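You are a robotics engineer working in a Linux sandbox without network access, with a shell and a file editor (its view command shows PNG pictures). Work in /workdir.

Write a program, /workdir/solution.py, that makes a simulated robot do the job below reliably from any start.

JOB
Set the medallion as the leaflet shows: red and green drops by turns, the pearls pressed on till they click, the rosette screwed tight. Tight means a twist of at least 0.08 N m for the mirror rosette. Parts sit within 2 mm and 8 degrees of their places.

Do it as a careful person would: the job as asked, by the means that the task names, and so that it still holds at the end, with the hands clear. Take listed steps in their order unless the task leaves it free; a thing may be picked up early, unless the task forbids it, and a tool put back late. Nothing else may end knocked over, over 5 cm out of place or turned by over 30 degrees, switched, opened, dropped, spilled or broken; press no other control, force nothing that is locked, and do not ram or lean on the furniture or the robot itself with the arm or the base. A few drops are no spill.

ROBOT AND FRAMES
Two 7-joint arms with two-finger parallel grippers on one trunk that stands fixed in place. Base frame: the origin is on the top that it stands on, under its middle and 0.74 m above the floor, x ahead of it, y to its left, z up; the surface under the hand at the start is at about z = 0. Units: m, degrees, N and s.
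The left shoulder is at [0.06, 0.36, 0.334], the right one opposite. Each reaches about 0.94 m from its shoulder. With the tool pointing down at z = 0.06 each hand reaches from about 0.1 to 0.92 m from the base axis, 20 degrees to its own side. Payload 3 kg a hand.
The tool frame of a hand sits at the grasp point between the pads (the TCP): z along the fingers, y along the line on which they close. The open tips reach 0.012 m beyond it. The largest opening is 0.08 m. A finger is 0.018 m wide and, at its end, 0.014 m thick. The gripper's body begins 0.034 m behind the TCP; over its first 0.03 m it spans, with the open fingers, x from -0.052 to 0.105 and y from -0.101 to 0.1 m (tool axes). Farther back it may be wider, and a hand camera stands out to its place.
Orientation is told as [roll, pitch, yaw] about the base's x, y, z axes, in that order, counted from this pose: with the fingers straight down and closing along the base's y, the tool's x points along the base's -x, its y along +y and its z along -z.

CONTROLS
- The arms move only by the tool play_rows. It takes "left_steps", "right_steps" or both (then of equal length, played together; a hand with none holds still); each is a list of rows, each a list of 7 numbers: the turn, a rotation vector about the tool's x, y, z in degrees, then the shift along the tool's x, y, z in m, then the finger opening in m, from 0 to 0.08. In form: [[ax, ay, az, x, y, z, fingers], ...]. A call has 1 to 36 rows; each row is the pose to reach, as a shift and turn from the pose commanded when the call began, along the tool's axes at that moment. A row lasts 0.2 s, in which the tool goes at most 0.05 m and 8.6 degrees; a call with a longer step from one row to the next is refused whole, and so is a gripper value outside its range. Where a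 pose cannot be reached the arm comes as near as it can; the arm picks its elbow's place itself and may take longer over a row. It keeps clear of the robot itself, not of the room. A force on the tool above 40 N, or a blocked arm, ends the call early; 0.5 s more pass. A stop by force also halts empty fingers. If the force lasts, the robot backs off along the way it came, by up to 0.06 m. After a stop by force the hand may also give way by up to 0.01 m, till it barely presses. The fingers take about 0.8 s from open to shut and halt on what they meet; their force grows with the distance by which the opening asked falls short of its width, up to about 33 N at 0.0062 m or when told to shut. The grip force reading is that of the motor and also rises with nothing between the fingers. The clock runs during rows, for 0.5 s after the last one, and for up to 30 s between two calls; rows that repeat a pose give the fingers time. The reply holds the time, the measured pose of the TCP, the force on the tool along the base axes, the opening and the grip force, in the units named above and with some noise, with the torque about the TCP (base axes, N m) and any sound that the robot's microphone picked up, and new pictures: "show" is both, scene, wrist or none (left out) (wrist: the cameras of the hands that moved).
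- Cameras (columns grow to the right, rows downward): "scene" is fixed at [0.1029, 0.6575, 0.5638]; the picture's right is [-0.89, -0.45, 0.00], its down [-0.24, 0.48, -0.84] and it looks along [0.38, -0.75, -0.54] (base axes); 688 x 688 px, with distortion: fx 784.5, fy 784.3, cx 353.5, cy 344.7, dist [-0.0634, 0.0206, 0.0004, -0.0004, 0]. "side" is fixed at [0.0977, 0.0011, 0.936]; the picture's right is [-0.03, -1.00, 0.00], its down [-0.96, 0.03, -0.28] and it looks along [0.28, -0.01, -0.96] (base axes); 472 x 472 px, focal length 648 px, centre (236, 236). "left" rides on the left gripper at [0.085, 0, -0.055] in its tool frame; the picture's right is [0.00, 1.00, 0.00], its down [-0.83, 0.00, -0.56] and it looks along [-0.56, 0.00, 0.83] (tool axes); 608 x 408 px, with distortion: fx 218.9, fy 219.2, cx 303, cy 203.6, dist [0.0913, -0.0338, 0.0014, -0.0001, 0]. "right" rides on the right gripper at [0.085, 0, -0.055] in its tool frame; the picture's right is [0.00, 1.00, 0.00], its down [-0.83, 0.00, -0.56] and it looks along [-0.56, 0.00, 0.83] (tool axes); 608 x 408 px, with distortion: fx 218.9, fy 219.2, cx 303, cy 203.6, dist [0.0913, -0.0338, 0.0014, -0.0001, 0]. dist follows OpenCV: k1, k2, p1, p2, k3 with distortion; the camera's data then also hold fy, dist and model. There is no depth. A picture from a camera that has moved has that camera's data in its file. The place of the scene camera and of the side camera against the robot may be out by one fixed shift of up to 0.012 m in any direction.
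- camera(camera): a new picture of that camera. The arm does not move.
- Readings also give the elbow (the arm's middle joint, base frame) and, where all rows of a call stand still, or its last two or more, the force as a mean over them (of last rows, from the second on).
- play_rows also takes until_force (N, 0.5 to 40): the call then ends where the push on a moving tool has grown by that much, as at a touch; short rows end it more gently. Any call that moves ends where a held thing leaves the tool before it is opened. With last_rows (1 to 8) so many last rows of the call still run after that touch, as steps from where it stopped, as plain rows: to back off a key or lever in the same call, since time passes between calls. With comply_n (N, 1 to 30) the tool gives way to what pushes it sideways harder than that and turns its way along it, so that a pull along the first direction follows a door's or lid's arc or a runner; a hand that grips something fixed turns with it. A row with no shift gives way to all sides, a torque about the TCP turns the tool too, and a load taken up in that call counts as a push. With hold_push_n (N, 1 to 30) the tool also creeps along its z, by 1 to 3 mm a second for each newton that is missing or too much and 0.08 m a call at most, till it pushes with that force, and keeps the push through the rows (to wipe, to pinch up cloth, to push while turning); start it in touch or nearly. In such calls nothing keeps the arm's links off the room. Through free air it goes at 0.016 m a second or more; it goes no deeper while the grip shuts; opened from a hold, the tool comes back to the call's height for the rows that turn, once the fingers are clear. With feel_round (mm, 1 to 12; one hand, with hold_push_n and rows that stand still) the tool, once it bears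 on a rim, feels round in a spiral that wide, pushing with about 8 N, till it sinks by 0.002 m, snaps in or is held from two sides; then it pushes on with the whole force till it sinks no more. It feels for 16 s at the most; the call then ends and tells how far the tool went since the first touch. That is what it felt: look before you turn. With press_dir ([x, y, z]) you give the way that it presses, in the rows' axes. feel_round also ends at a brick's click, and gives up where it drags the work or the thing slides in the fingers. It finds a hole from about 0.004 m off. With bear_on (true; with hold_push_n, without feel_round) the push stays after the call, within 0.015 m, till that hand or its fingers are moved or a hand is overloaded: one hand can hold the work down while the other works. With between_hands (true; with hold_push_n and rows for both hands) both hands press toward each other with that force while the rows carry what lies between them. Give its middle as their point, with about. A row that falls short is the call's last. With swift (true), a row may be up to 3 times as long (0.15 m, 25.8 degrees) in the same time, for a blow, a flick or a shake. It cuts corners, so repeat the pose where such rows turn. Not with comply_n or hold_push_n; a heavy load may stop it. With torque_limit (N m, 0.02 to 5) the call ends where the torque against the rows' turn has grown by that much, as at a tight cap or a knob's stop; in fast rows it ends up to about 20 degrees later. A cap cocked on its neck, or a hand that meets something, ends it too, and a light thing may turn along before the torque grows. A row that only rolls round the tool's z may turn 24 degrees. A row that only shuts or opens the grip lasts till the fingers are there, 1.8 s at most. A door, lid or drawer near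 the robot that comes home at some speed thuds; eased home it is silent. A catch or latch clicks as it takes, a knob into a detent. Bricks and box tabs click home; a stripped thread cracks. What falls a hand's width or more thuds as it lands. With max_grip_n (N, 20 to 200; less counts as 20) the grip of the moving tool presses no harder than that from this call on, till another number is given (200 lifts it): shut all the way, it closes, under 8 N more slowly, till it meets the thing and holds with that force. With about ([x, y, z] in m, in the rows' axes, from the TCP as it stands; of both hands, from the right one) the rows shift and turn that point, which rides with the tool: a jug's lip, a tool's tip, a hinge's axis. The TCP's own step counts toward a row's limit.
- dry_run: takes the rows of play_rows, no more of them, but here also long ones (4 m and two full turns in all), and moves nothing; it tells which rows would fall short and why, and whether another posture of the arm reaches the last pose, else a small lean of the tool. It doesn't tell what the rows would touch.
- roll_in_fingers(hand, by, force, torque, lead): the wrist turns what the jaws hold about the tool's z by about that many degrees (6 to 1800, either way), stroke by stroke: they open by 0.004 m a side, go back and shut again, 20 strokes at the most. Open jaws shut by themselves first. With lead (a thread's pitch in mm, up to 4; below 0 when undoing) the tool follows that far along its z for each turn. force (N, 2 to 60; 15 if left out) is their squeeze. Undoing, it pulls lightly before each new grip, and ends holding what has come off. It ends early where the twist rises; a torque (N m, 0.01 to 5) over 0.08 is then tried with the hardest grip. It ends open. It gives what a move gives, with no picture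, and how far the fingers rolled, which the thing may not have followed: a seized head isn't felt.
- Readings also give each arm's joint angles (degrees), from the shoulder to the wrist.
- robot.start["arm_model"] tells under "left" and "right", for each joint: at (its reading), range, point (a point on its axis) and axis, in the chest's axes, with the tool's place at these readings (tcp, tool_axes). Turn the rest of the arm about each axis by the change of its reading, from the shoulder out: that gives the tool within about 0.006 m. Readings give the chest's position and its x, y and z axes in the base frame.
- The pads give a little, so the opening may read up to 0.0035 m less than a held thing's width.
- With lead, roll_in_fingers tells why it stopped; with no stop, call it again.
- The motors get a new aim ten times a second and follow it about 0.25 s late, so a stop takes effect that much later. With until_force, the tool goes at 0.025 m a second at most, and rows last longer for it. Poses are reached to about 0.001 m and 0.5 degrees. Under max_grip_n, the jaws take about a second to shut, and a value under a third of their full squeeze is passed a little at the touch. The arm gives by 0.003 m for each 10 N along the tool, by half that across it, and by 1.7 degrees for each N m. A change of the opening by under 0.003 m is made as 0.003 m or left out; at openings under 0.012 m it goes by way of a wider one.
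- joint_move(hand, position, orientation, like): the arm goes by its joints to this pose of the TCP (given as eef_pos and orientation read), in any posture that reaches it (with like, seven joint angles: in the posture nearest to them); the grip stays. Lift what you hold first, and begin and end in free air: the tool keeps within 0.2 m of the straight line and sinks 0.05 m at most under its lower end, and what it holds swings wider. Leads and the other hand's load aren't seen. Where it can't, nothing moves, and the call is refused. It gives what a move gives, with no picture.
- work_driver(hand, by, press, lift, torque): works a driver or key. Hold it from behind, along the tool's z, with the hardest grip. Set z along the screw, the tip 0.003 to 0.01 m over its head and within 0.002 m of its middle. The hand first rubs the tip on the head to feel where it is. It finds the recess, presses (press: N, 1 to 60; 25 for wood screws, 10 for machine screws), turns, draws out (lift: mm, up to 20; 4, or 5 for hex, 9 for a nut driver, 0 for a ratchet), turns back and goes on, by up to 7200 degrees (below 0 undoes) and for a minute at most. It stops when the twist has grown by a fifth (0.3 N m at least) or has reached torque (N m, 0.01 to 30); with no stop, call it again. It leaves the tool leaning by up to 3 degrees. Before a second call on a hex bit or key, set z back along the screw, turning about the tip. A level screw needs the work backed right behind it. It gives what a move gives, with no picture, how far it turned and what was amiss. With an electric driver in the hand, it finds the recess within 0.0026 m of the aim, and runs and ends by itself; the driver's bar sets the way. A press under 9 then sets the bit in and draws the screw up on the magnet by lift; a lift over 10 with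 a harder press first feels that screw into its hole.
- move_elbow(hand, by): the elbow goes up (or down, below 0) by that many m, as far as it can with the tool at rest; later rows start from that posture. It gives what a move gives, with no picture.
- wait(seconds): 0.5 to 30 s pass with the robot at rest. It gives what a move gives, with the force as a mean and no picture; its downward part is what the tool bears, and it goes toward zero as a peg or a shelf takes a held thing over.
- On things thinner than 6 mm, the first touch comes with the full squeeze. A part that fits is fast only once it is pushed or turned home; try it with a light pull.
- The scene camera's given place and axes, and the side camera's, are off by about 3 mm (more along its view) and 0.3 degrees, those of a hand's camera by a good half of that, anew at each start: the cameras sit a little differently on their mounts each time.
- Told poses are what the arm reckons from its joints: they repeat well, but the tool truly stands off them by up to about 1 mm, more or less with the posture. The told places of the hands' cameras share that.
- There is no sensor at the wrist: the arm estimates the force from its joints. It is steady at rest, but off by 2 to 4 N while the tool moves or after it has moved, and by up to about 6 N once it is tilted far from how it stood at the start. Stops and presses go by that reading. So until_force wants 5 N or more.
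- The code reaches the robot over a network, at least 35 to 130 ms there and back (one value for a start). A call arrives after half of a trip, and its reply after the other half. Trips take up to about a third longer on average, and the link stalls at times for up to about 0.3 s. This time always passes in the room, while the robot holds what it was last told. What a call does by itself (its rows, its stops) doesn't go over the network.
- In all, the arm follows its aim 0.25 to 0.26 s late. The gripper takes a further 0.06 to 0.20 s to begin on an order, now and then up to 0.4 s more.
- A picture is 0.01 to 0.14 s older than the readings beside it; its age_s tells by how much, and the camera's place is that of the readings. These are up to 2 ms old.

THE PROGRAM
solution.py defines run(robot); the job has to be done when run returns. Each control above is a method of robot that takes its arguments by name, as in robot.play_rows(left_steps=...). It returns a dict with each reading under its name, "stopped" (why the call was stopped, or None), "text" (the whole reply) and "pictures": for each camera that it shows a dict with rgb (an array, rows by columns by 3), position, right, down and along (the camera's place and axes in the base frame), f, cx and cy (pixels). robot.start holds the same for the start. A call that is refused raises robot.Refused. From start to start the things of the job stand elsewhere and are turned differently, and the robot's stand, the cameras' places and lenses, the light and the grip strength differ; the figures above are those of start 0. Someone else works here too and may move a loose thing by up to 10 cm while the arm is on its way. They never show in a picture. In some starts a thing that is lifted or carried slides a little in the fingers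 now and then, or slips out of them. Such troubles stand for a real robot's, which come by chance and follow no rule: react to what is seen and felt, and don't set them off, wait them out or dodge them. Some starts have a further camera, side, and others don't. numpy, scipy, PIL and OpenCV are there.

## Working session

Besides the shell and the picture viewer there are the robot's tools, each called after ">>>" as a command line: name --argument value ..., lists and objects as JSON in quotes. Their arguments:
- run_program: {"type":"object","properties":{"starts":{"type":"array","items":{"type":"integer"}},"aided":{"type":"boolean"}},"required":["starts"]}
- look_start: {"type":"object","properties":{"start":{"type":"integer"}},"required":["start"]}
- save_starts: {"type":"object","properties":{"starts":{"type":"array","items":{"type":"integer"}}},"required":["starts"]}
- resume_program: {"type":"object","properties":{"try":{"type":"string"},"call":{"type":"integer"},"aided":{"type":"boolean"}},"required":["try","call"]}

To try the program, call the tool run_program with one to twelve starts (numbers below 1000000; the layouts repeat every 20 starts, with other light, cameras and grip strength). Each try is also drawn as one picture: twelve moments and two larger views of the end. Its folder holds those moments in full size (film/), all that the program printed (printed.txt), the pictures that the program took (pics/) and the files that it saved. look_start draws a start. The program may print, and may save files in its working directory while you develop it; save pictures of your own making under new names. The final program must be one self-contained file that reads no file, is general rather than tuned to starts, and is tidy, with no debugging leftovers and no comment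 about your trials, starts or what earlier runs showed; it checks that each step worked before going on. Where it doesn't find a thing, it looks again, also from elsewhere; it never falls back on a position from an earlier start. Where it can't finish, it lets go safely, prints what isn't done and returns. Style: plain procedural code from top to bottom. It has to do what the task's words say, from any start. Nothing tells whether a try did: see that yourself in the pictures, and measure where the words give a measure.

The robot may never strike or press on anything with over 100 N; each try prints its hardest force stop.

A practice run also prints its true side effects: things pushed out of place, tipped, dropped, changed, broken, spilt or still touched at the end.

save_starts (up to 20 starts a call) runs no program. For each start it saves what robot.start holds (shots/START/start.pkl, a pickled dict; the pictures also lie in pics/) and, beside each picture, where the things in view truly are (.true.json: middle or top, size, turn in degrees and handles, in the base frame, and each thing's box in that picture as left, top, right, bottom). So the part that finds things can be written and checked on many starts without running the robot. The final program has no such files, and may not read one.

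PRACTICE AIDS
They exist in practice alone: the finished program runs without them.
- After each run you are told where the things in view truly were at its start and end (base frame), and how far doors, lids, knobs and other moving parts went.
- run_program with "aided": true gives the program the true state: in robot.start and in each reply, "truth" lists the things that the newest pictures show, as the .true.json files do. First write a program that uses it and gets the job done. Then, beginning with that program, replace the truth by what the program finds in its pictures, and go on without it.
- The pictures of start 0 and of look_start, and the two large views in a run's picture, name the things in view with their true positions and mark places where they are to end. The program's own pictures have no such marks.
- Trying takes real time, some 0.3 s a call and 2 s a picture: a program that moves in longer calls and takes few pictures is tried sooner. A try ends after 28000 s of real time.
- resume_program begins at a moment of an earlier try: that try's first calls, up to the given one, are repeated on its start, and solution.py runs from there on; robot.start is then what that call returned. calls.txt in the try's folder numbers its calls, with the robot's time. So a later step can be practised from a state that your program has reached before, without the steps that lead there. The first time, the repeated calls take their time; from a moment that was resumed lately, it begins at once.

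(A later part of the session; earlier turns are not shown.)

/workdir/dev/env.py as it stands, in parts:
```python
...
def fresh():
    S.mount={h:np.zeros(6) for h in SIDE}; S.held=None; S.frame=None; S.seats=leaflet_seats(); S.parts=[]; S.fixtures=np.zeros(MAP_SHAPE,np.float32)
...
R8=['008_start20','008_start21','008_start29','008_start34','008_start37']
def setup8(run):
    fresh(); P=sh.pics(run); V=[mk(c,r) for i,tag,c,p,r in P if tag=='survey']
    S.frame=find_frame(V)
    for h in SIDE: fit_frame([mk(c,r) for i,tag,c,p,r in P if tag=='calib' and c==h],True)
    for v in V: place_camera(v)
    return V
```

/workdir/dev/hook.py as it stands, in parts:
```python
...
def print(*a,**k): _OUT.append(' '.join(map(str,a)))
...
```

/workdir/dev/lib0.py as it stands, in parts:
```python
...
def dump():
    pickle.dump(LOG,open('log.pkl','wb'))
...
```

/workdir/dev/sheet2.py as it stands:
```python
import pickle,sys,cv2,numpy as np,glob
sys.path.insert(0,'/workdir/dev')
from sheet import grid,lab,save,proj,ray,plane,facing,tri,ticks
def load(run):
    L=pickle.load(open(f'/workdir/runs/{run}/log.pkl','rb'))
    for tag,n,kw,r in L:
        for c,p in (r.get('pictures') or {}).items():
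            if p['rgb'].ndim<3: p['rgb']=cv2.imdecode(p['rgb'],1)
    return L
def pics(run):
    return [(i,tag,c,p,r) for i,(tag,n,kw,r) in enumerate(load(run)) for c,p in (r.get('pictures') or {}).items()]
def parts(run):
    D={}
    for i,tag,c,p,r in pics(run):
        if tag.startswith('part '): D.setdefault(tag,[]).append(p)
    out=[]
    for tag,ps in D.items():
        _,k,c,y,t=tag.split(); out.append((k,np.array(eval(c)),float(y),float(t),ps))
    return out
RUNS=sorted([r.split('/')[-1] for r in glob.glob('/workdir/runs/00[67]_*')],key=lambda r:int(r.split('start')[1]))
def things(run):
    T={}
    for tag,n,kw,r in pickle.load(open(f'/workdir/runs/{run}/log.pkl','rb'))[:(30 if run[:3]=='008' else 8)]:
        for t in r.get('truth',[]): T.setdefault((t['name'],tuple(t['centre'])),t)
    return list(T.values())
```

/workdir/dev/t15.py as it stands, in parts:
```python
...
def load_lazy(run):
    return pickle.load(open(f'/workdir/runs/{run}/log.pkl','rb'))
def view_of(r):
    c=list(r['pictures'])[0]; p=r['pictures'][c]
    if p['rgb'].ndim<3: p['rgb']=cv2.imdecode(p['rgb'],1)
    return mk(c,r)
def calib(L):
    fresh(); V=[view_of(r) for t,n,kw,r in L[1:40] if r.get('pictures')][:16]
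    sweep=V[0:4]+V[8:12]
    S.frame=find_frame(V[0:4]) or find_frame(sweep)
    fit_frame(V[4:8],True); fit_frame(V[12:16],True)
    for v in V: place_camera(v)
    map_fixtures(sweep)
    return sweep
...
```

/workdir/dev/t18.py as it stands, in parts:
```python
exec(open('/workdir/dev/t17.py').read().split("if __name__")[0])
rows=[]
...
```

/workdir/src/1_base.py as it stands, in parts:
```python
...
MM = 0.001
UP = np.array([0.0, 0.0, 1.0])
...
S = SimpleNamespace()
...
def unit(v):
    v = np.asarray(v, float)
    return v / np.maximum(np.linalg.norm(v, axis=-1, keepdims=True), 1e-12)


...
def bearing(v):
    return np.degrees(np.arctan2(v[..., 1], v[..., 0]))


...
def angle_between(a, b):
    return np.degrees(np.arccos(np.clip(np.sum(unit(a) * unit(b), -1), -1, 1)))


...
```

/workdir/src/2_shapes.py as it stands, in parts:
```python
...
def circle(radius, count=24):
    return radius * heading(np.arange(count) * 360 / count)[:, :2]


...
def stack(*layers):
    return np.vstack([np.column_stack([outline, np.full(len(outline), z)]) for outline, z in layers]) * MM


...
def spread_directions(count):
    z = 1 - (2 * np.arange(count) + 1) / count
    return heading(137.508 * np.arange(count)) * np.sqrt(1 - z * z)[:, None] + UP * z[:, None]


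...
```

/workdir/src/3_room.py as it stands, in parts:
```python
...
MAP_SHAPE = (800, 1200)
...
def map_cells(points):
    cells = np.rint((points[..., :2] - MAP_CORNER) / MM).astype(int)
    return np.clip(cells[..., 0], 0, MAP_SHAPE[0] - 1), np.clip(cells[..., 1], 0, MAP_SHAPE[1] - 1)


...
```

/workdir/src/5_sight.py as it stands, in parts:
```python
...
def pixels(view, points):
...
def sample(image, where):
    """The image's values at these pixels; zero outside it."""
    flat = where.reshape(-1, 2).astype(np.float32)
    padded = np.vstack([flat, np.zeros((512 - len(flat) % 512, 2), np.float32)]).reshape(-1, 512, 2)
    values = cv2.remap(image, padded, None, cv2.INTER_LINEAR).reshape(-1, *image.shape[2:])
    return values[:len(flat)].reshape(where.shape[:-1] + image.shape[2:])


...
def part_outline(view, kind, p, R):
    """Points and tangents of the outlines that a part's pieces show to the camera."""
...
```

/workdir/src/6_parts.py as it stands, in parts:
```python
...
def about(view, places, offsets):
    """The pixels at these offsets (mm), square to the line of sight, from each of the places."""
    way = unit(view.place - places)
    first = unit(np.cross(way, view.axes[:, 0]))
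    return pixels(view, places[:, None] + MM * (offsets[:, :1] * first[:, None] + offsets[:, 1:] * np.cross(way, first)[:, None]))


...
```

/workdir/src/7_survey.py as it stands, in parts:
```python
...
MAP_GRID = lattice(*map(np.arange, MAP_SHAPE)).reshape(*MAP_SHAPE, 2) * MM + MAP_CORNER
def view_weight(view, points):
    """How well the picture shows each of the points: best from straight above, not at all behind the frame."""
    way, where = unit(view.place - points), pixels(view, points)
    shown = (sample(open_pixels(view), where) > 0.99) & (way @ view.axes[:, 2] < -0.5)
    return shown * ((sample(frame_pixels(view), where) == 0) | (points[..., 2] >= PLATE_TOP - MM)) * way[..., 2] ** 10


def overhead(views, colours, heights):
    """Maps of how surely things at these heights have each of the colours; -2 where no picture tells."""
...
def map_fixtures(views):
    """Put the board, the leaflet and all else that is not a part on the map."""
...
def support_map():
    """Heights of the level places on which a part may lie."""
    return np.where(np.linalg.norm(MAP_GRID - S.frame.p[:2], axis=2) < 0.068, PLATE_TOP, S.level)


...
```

View /workdir/v/a.png

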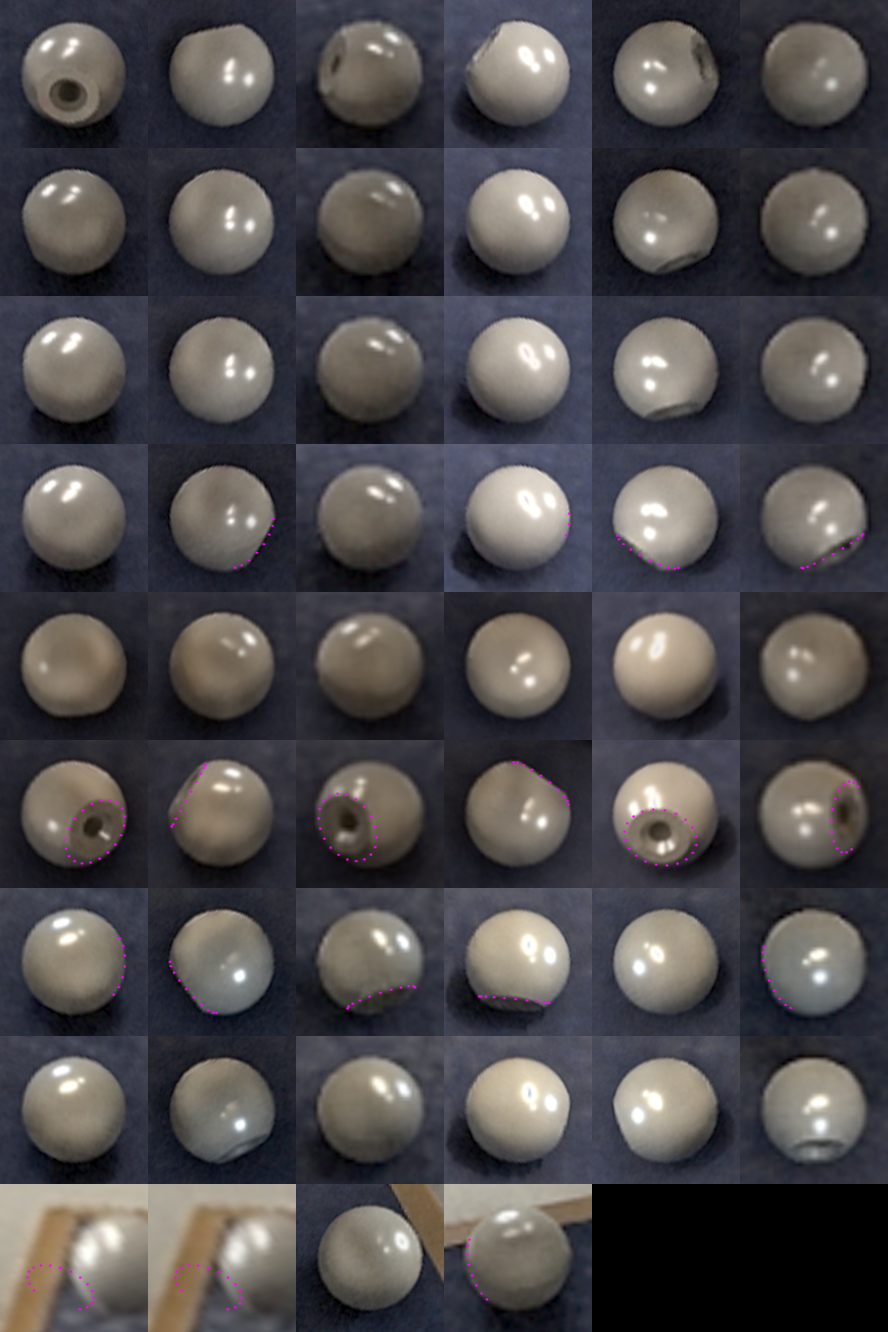

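```bash
cd /workdir && cat > dev/t17.py <<'EOF'
exec(open('/workdir/dev/env.py').read())
fresh()
D=pickle.load(open('/workdir/dev/pearls.pkl','rb'))
for d in D:
    for v in d['views']: v.rgb=cv2.GaussianBlur(v.lens['rgb'].astype(np.float32),(0,0),0.7)
HOLES=spread_directions(2500)
def centred(v,p): return silhouette(v,p)[0]
def silhouette(view,p):
    light=np.log(view.rgb[...,:2].mean(2)+30)
    light=np.minimum(light,0.1+np.median(sample(light,about(view,p[None],circle(3.5)))))
    radii=np.arange(4.6,9.3,0.1)*MM
    for _ in range(2):
        spokes=unit(part_outline(view,'pearl',p,None)[0]-p); way=unit(view.place-p); spokes=unit(spokes-np.outer(spokes@way,way))
        rays=sample(light,pixels(view,p+spokes[:,None]*radii[:,None]))
        fall=rays[:,:-6]-rays[:,6:]
        reach=radii[3:-3][fall.argmax(1)]/MM
        A=np.column_stack([spokes@view.axes[:,:2],np.ones(len(spokes))]); x=np.array([0,0,7.75])
        for w in (1,0.6,0.4,0.3,0.2,0.2):
            k=np.exp(-0.5*((reach-A@x)/w)**2)
            x=np.linalg.solve((A.T*k)@A+np.diag([0.1,0.1,3]),(A.T*k)@reach+[0,0,3*7.75])
        p=p+view.axes[:,:2]@x[:2]*MM
    return p,spokes,(reach-A@x)+7.75,light,fall.max(1),x[2]
def holes(views,p,sig=0.3):
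    e1=unit(np.cross(HOLES,[0.3,0.5,0.1])); e2=np.cross(HOLES,e1); c=circle(1,8)
    ring=c[None,:,:1]*e1[:,None]+c[None,:,1:]*e2[:,None]
    tot=0; mo=0
    for v in views:
        q,spokes,reach,light,fall,_=silhouette(v,p); way=unit(v.place-q)
        a,f=HOLES@spokes.T,(HOLES@way)[:,None]
        half=np.arccos(np.minimum(0.735/np.hypot(a,f),1)); mid=np.arctan2(f,a)
        inner,outer=[7.75*np.where(a>0.735,np.cos(x),1) for x in (half+mid,half-abs(mid))]
        miss=np.stack([reach-np.clip(reach,inner,outer)])
        like=lambda m: 1/(1+(m/sig)**2)
        tot=tot+((like(miss[0])-like(reach-7.75))*np.clip(fall/0.1,0,1)).sum(1)
        mouth=q+HOLES*5*MM
        dark=np.sort(sample(light,pixels(v,mouth[:,None]+3.3*MM*ring)),1)[:,1]-sample(light,pixels(v,mouth))
        mo=mo+np.clip(2*f[:,0]-0.6,0,1)*np.clip(dark*4-0.4,-0.5,1.5)
    both=tot+6*mo
    k=both.argmax()
    return HOLES[k],both[k],(tot[k],mo[k])
if __name__=='__main__':
    for lab in ('up','tipped','?'):
      for felt in (True,False):
        print(lab,felt)
        r=[]
        for d in D:
            if d['label']==lab and d['felt']==felt:
                h,e,x=holes(d['views'],d['p']); r.append(f"{d['run'][-2:]}/{d['k']}({len(d['views'])}):{e:.1f}@{angle_between(-h,UP):.0f}")
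        print('   ',' '.join(r))
EOF
time python dev/t17.py
```

```text
up True
    65/0(3):0.7@17 65/1(3):0.1@49 65/2(3):0.1@30 65/5(3):0.1@53 65/6(3):0.4@41 67/0(3):1.2@23 67/1(3):2.2@21 67/2(3):0.3@57 68/0(3):0.6@60 68/1(3):0.1@13 68/2(3):0.2@49 68/3(3):0.3@17 68/5(3):0.0@20 69/0(3):0.3@60 69/1(3):0.1@51 69/4(3):0.3@60 69/5(3):1.5@60 69/17(6):0.3@17 74/0(3):0.4@59 74/1(3):1.1@62 74/2(3):1.7@20 74/54(6):0.2@14 77/0(3):0.4@55 77/1(3):0.3@56 77/4(3):0.3@52 78/0(3):0.8@23 78/1(3):0.3@18 78/2(3):0.8@20 78/8(6):0.7@18 80/0(3):0.6@57 80/1(3):0.4@15 80/3(3):0.9@20 80/4(3):0.3@54 80/47(6):0.0@9 87/0(3):2.2@68 87/1(3):1.9@62 87/2(3):0.5@53 87/3(3):1.5@63 87/8(3):0.5@43
up False
    65/3(4):0.2@58 67/3(3):0.9@42 67/4(4):19.4@55 69/2(3):0.5@58 74/4(4):0.6@29 74/55(3):2.1@89 77/2(3):0.3@55 77/3(3):10.9@82 77/6(3):0.2@15 78/3(3):0.6@56 78/9(3):0.7@58 80/2(3):1.5@112 87/5(3):0.5@31
tipped True
    69/7(3):12.2@103 69/8(6):10.2@73 69/11(3):2.1@29 69/12(6):3.2@30 69/13(6):30.2@76 69/14(6):31.0@76 74/7(3):4.9@61 74/8(6):4.4@41 74/9(6):2.3@41 74/10(6):1.4@39 74/11(6):2.1@61 74/12(6):8.3@61 74/14(6):12.0@62 74/18(6):2.5@41 74/22(6):15.7@58 74/26(6):12.7@58 74/30(6):13.4@59 74/34(6):19.4@61 74/38(6):31.4@81 74/42(6):27.6@79 74/46(6):20.9@61 74/50(6):19.0@58 78/5(3):4.7@77 78/6(6):9.3@84 80/6(3):8.0@61 80/7(6):23.1@62 80/8(6):18.0@61 80/9(6):19.6@75 80/10(6):25.0@80 80/11(6):30.5@78 80/13(6):33.0@79 80/17(6):19.9@83 80/21(6):0.7@26 80/25(6):0.0@17 80/29(6):2.0@85 80/33(6):1.8@33 80/37(6):8.1@62 80/41(6):5.7@60 80/45(6):10.6@60
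tipped False
    
? True
    69/9(6):7.2@78 69/10(6):37.5@126 69/16(6):37.1@75 74/6(6):12.7@129 74/53(6):6.3@58 78/7(6):13.7@81 80/46(6):11.2@63
? False
    65/4(4):0.1@27 67/5(6):7.8@75 68/4(3):21.5@81 69/3(4):4.0@133 69/6(6):51.8@142 74/3(6):35.2@113 74/5(6):18.9@117 77/5(3):11.0@143 78/4(6):7.6@74 80/5(3):15.0@92 87/4(6):29.8@72 87/6(6):19.6@73 87/7(5):2.8@113
real	0m12.989s
user	0m11.871s
sys	0m1.886s
```

```bash
cd /workdir && cat > dev/t19.py <<'EOF'
exec(open('/workdir/dev/t17.py').read().split("if __name__")[0])
rows=[]
for a in sys.argv[1:]:
    r,k=a.split('/'); d=[d for d in D if d['run'].endswith(r) and d['k']==int(k)][0]
    ims=[]
    for v in d['views']:
        q,spokes,reach,light,fall,R=silhouette(v,d['p'])
        way=unit(v.place-q); e1=unit(np.cross(way,UP)); e2=np.cross(way,e1)   # e2 points down
        th=np.radians(np.arange(-180,180,2.0)); rho=np.arange(4,10,0.05)*MM
        sp=np.cos(th)[:,None]*e2+np.sin(th)[:,None]*e1
        im=cv2.remap(v.lens['rgb'],pixels(v,q+sp[None]*rho[:,None,None]),None,cv2.INTER_CUBIC); im=np.ascontiguousarray(((im/255.)**0.6*255).astype(np.uint8))
        for s,x in zip(spokes,reach-7.75+R):
            cv2.circle(im,(int((np.degrees(np.arctan2(s@e1,s@e2))+180)/2),int((x-4)/0.05)),1,(255,0,255),-1)
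        cv2.putText(im,f"{a} az{bearing(way):.0f} el{90-angle_between(way,UP):.0f} R{R:.2f}",(2,116),0,0.36,(255,255,0),1)
        ims.append(np.pad(im,((1,1),(1,1),(0,0))))
    ims+=[ims[0]*0]*(6-len(ims)); rows.append(np.hstack(ims))
cv2.imwrite('/workdir/v/a.png',cv2.cvtColor(np.vstack(rows),cv2.COLOR_RGB2BGR))
EOF
python dev/t19.py 74/54 74/8 74/10 74/22 69/12 69/17 80/7 80/25 80/21 80/47
```

```text
(no output)
```

View /workdir/v/a.png

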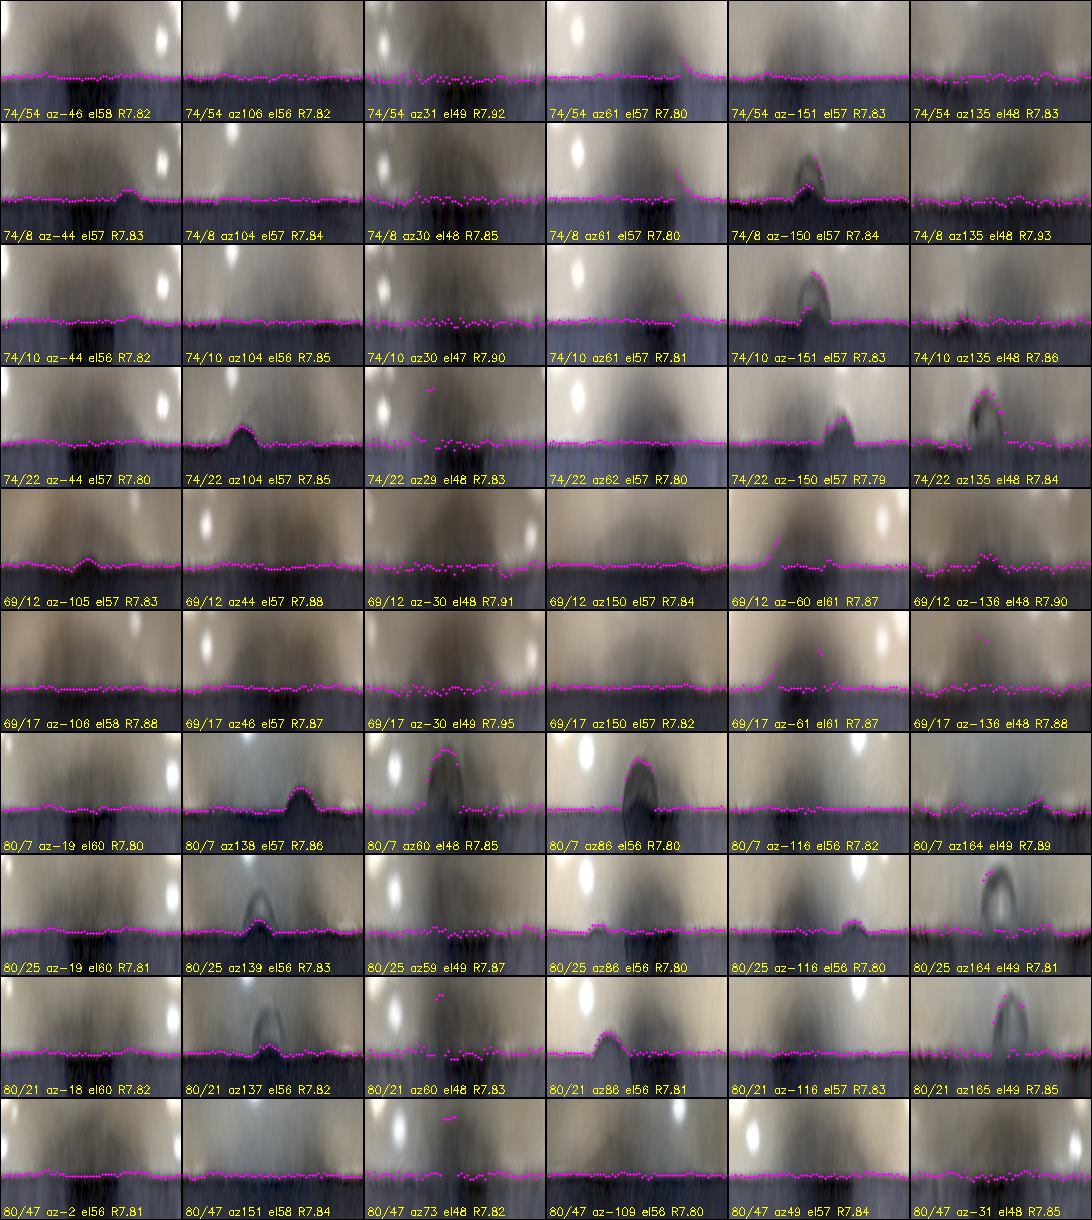

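```bash
cd /workdir && python - <<'EOF'
s=open('dev/t17.py').read()
s=s.replace("0.735","C").replace("HOLES=spread_directions(2500)","HOLES=spread_directions(2500); C=float(os.environ.get('C',0.814)); SIG=float(os.environ.get('SIG',0.22))")
s=s.replace("miss=np.stack([reach-np.clip(reach,inner,outer)])","miss=[np.minimum(abs(reach-inner),abs(reach-outer))]").replace("(m/sig)","(m/SIG)")
open('dev/t17.py','w').write(s)
EOF
python dev/t17.py; C=0.79 python dev/t17.py | sed -n 5,6p;  C=0.84 python dev/t17.py | sed -n 5,6p
```

```text
up True
    65/0(3):1.1@24 65/1(3):0.2@62 65/2(3):0.3@33 65/5(3):0.3@61 65/6(3):0.6@50 67/0(3):1.6@30 67/1(3):3.0@29 67/2(3):0.7@64 68/0(3):1.1@67 68/1(3):0.4@65 68/2(3):0.4@55 68/3(3):0.8@72 68/5(3):0.1@63 69/0(3):1.0@67 69/1(3):0.3@63 69/4(3):0.8@67 69/5(3):2.3@69 69/17(6):0.7@24 74/0(3):1.0@69 74/1(3):2.2@74 74/2(3):2.6@74 74/54(6):0.3@22 77/0(3):0.8@68 77/1(3):0.4@63 77/4(3):0.6@59 78/0(3):1.1@32 78/1(3):0.8@67 78/2(3):1.1@67 78/8(6):0.9@24 80/0(3):1.0@69 80/1(3):1.0@65 80/3(3):1.2@26 80/4(3):0.6@66 80/47(6):0.0@28 87/0(3):3.3@75 87/1(3):2.9@74 87/2(3):1.0@65 87/3(3):3.0@74 87/8(3):0.8@52
up False
    65/3(4):0.5@67 67/3(3):1.3@51 67/4(4):13.0@46 69/2(3):0.8@66 74/4(4):0.9@33 74/55(3):2.1@80 77/2(3):0.8@70 77/3(3):4.1@81 77/6(3):0.4@24 78/3(3):0.9@63 78/9(3):1.2@67 80/2(3):0.9@70 87/5(3):1.5@82
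tipped True
    69/7(3):15.2@86 69/8(6):15.8@77 69/11(3):3.3@39 69/12(6):5.1@39 69/13(6):25.3@66 69/14(6):24.0@66 74/7(3):5.6@68 74/8(6):7.4@69 74/9(6):5.8@69 74/10(6):3.4@67 74/11(6):8.1@68 74/12(6):11.8@68 74/14(6):14.8@69 74/18(6):7.5@67 74/22(6):19.5@67 74/26(6):16.5@66 74/30(6):16.7@66 74/34(6):24.8@67 74/38(6):24.0@70 74/42(6):22.5@67 74/46(6):21.1@68 74/50(6):23.2@65 78/5(3):6.1@67 78/6(6):13.9@67 80/6(3):10.3@67 80/7(6):26.9@68 80/8(6):21.2@68 80/9(6):22.6@67 80/10(6):24.1@69 80/11(6):22.8@68 80/13(6):24.6@68 80/17(6):18.8@68 80/21(6):6.0@66 80/25(6):0.0@24 80/29(6):11.9@74 80/33(6):9.4@68 80/37(6):13.0@68 80/41(6):11.6@67 80/45(6):14.5@68
tipped False
    
? True
    69/9(6):15.0@79 69/10(6):41.1@118 69/16(6):28.7@67 74/6(6):26.8@115 74/53(6):13.5@67 78/7(6):13.9@70 80/46(6):15.1@67
? False
    65/4(4):0.2@35 67/5(6):1.6@69 68/4(3):9.0@76 69/3(4):2.1@81 69/6(6):35.3@142 74/3(6):20.5@110 74/5(6):11.8@116 77/5(3):3.9@131 78/4(6):5.8@91 80/5(3):14.9@87 87/4(6):16.1@71 87/6(6):8.6@67 87/7(5):4.2@109
tipped True
    69/7(3):11.6@88 69/8(6):16.5@75 69/11(3):3.2@36 69/12(6):5.2@35 69/13(6):23.6@64 69/14(6):22.0@63 74/7(3):5.8@66 74/8(6):5.0@47 74/9(6):2.9@45 74/10(6):1.6@44 74/11(6):5.8@65 74/12(6):9.0@65 74/14(6):13.8@65 74/18(6):4.5@69 74/22(6):15.2@63 74/26(6):15.2@63 74/30(6):14.9@63 74/34(6):21.9@64 74/38(6):15.2@68 74/42(6):16.7@66 74/46(6):21.5@63 74/50(6):20.7@64 78/5(3):5.2@65 78/6(6):12.3@65 80/6(3):8.8@64 80/7(6):23.2@64 80/8(6):20.1@65 80/9(6):19.2@65 80/10(6):18.2@64 80/11(6):17.3@66 80/13(6):18.2@71 80/17(6):13.9@76 80/21(6):1.2@34 80/25(6):0.1@24 80/29(6):8.2@78 80/33(6):5.1@63 80/37(6):10.0@65 80/41(6):8.3@63 80/45(6):13.5@65
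tipped True
    69/7(3):15.9@81 69/8(6):18.4@80 69/11(3):3.1@43 69/12(6):5.9@39 69/13(6):30.2@70 69/14(6):27.9@68 74/7(3):5.5@70 74/8(6):10.8@70 74/9(6):7.0@69 74/10(6):5.0@70 74/11(6):7.3@70 74/12(6):11.9@71 74/14(6):13.5@72 74/18(6):10.8@69 74/22(6):18.8@70 74/26(6):15.7@68 74/30(6):18.7@69 74/34(6):23.4@68 74/38(6):23.9@69 74/42(6):26.0@70 74/46(6):22.0@70 74/50(6):23.5@68 78/5(3):7.1@70 78/6(6):14.3@70 80/6(3):9.4@68 80/7(6):24.6@71 80/8(6):22.1@70 80/9(6):23.1@71 80/10(6):24.8@71 80/11(6):26.5@70 80/13(6):27.1@69 80/17(6):22.9@71 80/21(6):12.7@70 80/25(6):6.7@70 80/29(6):14.0@69 80/33(6):14.5@69 80/37(6):12.0@72 80/41(6):11.5@70 80/45(6):13.9@72
```

```bash
cd /workdir && grep -n "rosette" runs/011_start77/out.txt | head -3 | cut -c1-300; n=$(grep -n "== .* rosette" runs/011_start77/out.txt | head -1 | cut -d: -f1); sed -n "$n,\$p" runs/011_start77/out.txt | sed -E 's/([0-9]\.[0-9]{3})[0-9]+/\1/g; s/ +/ /g' | cut -c1-220 | head -60
```

```text
1:survey [ 0.4 -0.   0. ] [('red', [442.0, 110.0, 16.0], 0, 1.0), ('red', [300.0, 125.0, 16.0], 0, 1.0), ('red', [398.0, -216.0, 16.0], 0, 1.0), ('green', [251.0, 91.0, 16.0], 0, 1.0), ('green', [466.0, -239.0, 16.0], 0, 1.0), ('rosette', [521.0, -132.0, 18.0], 177, 1.0), ('green', [495.0, 50.0, 3.0
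185:== 648.2 right rosette [ 520.7 -131.9   17.6]
186:  seen rosette [ 517.6 -131.1   18.1] tilt 140.73605342678567 yaw -85.15210214367386 661.6735318716628
== 648.2 right rosette [ 520.7 -131.9 17.6]
 seen rosette [ 517.6 -131.1 18.1] tilt 140.736 yaw -85.152 661.673
 >> 377 dry_run right hand would fall short: row 27, 28, 29 (row 27: joint 7 at its end (1 is at the shoulder); short by 0.0 m and 69.0 degrees; another posture of the arm reaches the last pose)
 costs None 8.192
 plan False 8.19 [ 516.5 -130.7 20.4] [ 0. 35. 180.] 0.045
 grip [-0.5 -0.1 0.5] width 0.035 0.036
 >> 385 dry_run right hand would fall short: row 10, 11, 12, 13 (row 10: joint 1, 2 at its end (1 is at the shoulder); short by 0.025 m and 4.0 degrees; another posture of the arm reaches the last pose)
 >> 386 dry_run right hand would fall short: row 14, 15, 16, 17, 18, 19, 20 (row 14: joint 1, 2 at its end (1 is at the shoulder); short by 0.012 m and 3.0 degrees; another posture of the arm reaches the last pose)
 >> 387 dry_run right hand would fall short: row 9, 10 (row 9: joint 1, 2 at its end (1 is at the shoulder); short by 0.038 m and 2.0 degrees; another posture of the arm reaches the last pose)
 >> 388 dry_run right hand would fall short: row 19, 20, 21, 22, 23, 24, 25, 26, 27 (row 19: joint 1, 2 at its end (1 is at the shoulder); short by 0.013 m and 5.0 degrees; another posture of the arm reaches the last pos
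 down [ 0.2 -0.5 -1.3] [280.6 41.4 31.7] [0.3, 44.9, -149.7] tilt 131.027
== 683.6 right rosette [282.2 41.5 29.1]
 >> 395 play_rows right hand out of reach, approached as far as the arm can: row 4 (row 4: joint 1, 2 at its end (1 is at the shoulder); short by 0.021 m and 0.0 degrees)
 seen rosette [292.8 47.6 19.8] tilt 178.354 yaw -68.477 838.689
 costs None 7.031
 plan False 7.03 [292.7 45.8 22.1] [ 0. -12. 85.] 0.044
 grip [-0.7 -0.2 -1.5] width 0.035 0.036
 >> 405 dry_run right hand would fall short: row 10, 11, 12, 13, 14, 15, 16, 17 (row 10: joint 1, 2 at its end (1 is at the shoulder); short by 0.002 m and 6.0 degrees; another posture of the arm reaches the last pose)
 >> 406 dry_run right hand would fall short: row 7, 8, 9, 10, 11, 12, 13 (row 7: joint 1, 2 at its end (1 is at the shoulder); short by 0.001 m and 5.0 degrees; another posture of the arm reaches the last pose)
 >> 407 dry_run right hand would fall short: row 15, 16, 17, 18, 19, 20 (row 15: joint 1, 2 at its end (1 is at the shoulder); short by 0.002 m and 5.0 degrees; another posture of the arm reaches the last pose)
 >> 408 dry_run right hand would fall short: row 7, 8, 9, 10, 11, 12 (row 7: joint 1, 2 at its end (1 is at the shoulder); short by 0.002 m and 5.0 degrees; another posture of the arm reaches the last pose)
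 >> 411 play_rows stopped in row 10 (right hand): touch
 down [-0.1 0. -0.4] [279.7 40.9 34.2] [0.1, 45.2, -150.0] tilt 121.234
== 718.3 right rosette [281.9 42. 30.4]
 >> 415 play_rows right hand out of reach, approached as far as the arm can: row 4 (row 4: joint 1, 2 at its end (1 is at the shoulder); short by 0.019 m and 0.0 degrees)
 seen rosette [296.1 51.3 19.5] tilt 177.870 yaw -55.633 849.226
 costs None 7.117
 plan False 7.12 [296.1 51.1 20.5] [ 0. 0. 130.] 0.044
 >> 422 play_rows stopped in row 4 (right hand): touch
 grip [ 0.3 -0.7 -1.9] width 0.035 0.036
 >> 425 dry_run right hand would fall short: row 4, 5, 6, 7, 8, 9 (row 4: joint 1, 2 at its end (1 is at the shoulder); short by 0.001 m and 3.0 degrees; another posture of the arm reaches the last pose)
 >> 426 dry_run right hand would fall short: row 5, 6, 7, 8, 9, 10, 11, 12 (row 5: joint 1, 2 at its end (1 is at the shoulder); short by 0.001 m and 5.0 degrees; another posture of the arm reaches the last pose)
 >> 427 dry_run right hand would fall short: row 9, 10, 11, 12, 13, 14 (row 9: joint 1, 2 at its end (1 is at the shoulder); short by 0.002 m and 4.0 degrees; another posture of the arm reaches the last pose)
 >> 428 dry_run right hand would fall short: row 7, 8, 9, 10, 11, 12, 13, 14, 15, 16 (row 7: joint 1, 2 at its end (1 is at the shoulder); short by 0.002 m and 5.0 degrees; another posture of the arm reaches the last pos
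 down [ 0.3 0.4 -1.2] [280.2 41.8 32.5] [0.1, 44.8, -149.8] tilt 133.344
== 749.3 right rosette [282.3 42.4 28.9]
 >> 435 play_rows right hand out of reach, approached as far as the arm can: row 4 (row 4: joint 1, 2 at its end (1 is at the shoulder); short by 0.02 m and 0.0 degrees)
 seen rosette [294.6 48.6 19.7] tilt 177.957 yaw -57.360 830.418
 costs None 7.119
 plan False 7.12 [294.8 48.5 20.7] [ 0. 0. 130.] 0.044
 grip [-0.1 -0. -1.4] width 0.035 0.036
 >> 445 dry_run right hand would fall short: row 5, 6, 7, 8, 9 (row 5: joint 1, 2 at its end (1 is at the shoulder); short by 0.003 m and 9.0 degrees; another posture of the arm reaches the last pose)
 >> 446 dry_run right hand would fall short: row 5, 6, 7, 8, 9, 10, 11, 12, 13 (row 5: joint 1, 2 at its end (1 is at the shoulder); short by 0.001 m and 4.0 degrees; another posture of the arm reaches the last pose)
 >> 447 dry_run right hand would fall short: row 10, 11, 12, 13, 14 (row 10: joint 1, 2 at its end (1 is at the shoulder); short by 0.003 m and 7.0 degrees; another posture of the arm reaches the last pose)
 >> 448 dry_run right hand would fall short: row 7, 8, 9, 10, 11, 12, 13, 14, 15, 16, 17 (row 7: joint 1, 2 at its end (1 is at the shoulder); short by 0.001 m and 5.0 degrees; another posture of the arm reaches the last
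 >> 451 play_rows stopped in row 9 (right hand): touch
 down [-0.1 -0.3 -0.9] [280.5 41.2 31.9] [0.1, 45.1, -149.6] tilt 132.875
== 781.0 right rosette [281.9 41.7 29.2]
 >> 455 play_rows right hand out of reach, approached as far as the arm can: row 3 (row 3: joint 1, 2 at its end (1 is at the shoulder); short by 0.009 m and 0.0 degrees)
 seen rosette [292.5 48. 19.9] tilt 176.968 yaw -70.972 874.618
 costs None 7.029
 plan False 7.03 [294.4 47.9 22.2] [ 0. -12. 180.] 0.044
 grip [-0.4 0.1 -1.7] width 0.035 0.036
 >> 465 dry_run right hand would fall short: row 8, 9, 10, 11, 12, 13, 14, 15, 16 (row 8: joint 1, 2 at its end (1 is at the shoulder); short by 0.001 m and 6.0 degrees; another posture of the arm reaches the last pose)
 >> 466 dry_run right hand would fall short: row 9, 10, 11, 12, 13, 14, 15, 16, 17, 18, 19, 20 (row 9: joint 1, 2 at its end (1 is at the shoulder); short by 0.003 m and 7.0 degrees; another posture of the arm reaches th
 >> 467 dry_run right hand would fall short: row 9, 10, 11, 12 (row 9: joint 1, 2 at its end (1 is at the shoulder); short by 0.003 m and 7.0 degrees; another posture of the arm reaches the last pose)
 >> 468 dry_run right hand would fall short: row 10, 11, 12, 13, 14, 15, 16, 17, 18, 19, 20, 21, 22, 23 (row 10: joint 1, 2 at its end (1 is at the shoulder); short by 0.001 m and 5.0 degrees; another posture of the arm 
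 >> 471 play_rows stopped in row 10 (right hand): touch
 down [ 0.3 -0.3 -0.4] [280. 40.8 34.6] [-0.3, 45.1, -150.2] tilt 120.357
== 812.5 right rosette [282.3 41.8 30.4]
```

```bash
cd /workdir && cat dev/ed.py && cat > dev/t20.py <<'EOF'
exec(open('/workdir/dev/t15.py').read().split("if __name__")[0])
# cache the first survey of each run
import json
out={}
for run in sorted(r.split('/')[-1] for r in glob.glob('/workdir/runs/01[01]_*')+glob.glob('/workdir/runs/009_*')):
    L=load_lazy(run)
    try: V=calib(L)
    except Exception as e: print(run,e); continue
    R=[r for t,n,kw,r in L[1:40] if r.get('pictures')][:16]
    out[run]=dict(replies=R[0:4]+R[8:12],mount=S.mount,frame=S.frame)
    print(run,S.frame.p)
pickle.dump(out,open('/workdir/dev/surveys.pkl','wb'))
EOF
python dev/t20.py; cat dev/lst.py
```

```text
def sub(f,a,b,n=1):
    f='/workdir/'+f
    s=open(f).read(); assert s.count(a)>=1,(f,a); open(f,'w').write(s.replace(a,b) if n==0 else s.replace(a,b,n))
def between(f,a,b,new):
    f='/workdir/'+f
    s=open(f).read(); i=s.index(a); j=s.index(b,i) if b else len(s); open(f,'w').write(s[:i]+new+s[j:])
009_start40 [ 0.37 -0.04  0.03]
009_start45 [ 0.37 -0.04  0.03]
009_start50 'float' object has no attribute 'astype'
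009_start59 'float' object has no attribute 'astype'
010_start60 [ 0.37 -0.04  0.03]
010_start65 [ 0.37 -0.04  0.03]
010_start67 [ 0.37 -0.04  0.03]
010_start68 [ 0.37 -0.04  0.03]
011_start69 [ 0.37 -0.04  0.03]
011_start74 [0.37 0.06 0.03]
011_start77 [ 0.37 -0.04  0.03]
011_start78 [ 0.37 -0.04  0.03]
011_start80 [ 0.37 -0.04  0.03]
011_start87 [ 0.37 -0.04  0.03]
import json,glob,pickle,sys
for s in map(int,sys.argv[1:]):
    T={}
    for f in sorted(glob.glob(f'shots/{s}/pics/*.true.json')):
        for t in json.load(open(f))['things']:
            T[(t['name'],tuple(t['centre']))]=t
    print('==',s,len(T), ' | '.join(f"{t['name'].replace('half drilled ','').replace(' dropstone','').replace('mirror ','').replace('medallion ','')[:5]} {int(t['centre'][0]*1000)},{int(t['centre'][1]*1000)},{int(t['centre'][2]*1000)}"+(f" y{t.get('yaw')}" if 'pearl' not in t['name'] else '')+(f" T{t.get('tilt')}" if t.get('tilt',0)>3 else '') for k,t in sorted(T.items())))
```

```bash
cd /workdir
cat > dev/t21.py <<'EOF'
exec(open('/workdir/dev/t15.py').read().split("if __name__")[0])
import json
SV=pickle.load(open('/workdir/dev/surveys.pkl','rb'))
def truth(s):
    T={}
    for f in sorted(glob.glob(f'/workdir/shots/{s%20}/pics/*.true.json')):
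        for t in json.load(open(f))['things']: T[(t['name'],tuple(t['centre']))]=t
    return list(T.values())
def survey_views(run):
    if run in R8: V=setup8(run)
    else:
        fresh(); d=SV[run]; S.mount=d['mount']; S.frame=d['frame']; V=[view_of(r) for r in d['replies']]
    map_fixtures(V); return V
def ortho(views,heights):
    points=np.dstack([MAP_GRID,np.broadcast_to(heights,MAP_SHAPE)]); tot,w=0,1e-12
    for v in views:
        k=view_weight(v,points); tot=tot+k[...,None]*sample(v.rgb,pixels(v,points)); w=w+k
    return (tot/w[...,None])
ALL=list(SV)+R8
if __name__=='__main__':
    cols=[]
    for run in ALL[:12]:
        V=survey_views(run); ros=[t for t in truth(int(run.split('start')[1])) if 'rosette' in t['name']][0]
        i,j=map_cells(np.array(ros['centre'])); sup=support_map(); w=np.s_[i-40:i+40,j-40:j+40]; ims=[]
        for h in (9,22):
            ims.append((255*(ortho(V,sup+h*MM)[w]/255)**0.7))
            g,=overhead(V,['gold'],sup+h*MM); ims.append(np.repeat((g[w]>0)[...,None]*255,3,2))
        cols.append(np.vstack(ims))
    im=np.hstack(cols).astype(np.uint8)
    cv2.imwrite('/workdir/v/a.png',cv2.cvtColor(cv2.resize(im,None,fx=1.4,fy=1.4),cv2.COLOR_RGB2BGR)); print(ALL[:12])
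EOF
time python dev/t21.py
```

```text
['009_start40', '009_start45', '010_start60', '010_start65', '010_start67', '010_start68', '011_start69', '011_start74', '011_start77', '011_start78', '011_start80', '011_start87']
real	1m36.882s
user	1m36.281s
sys	0m7.344s
```

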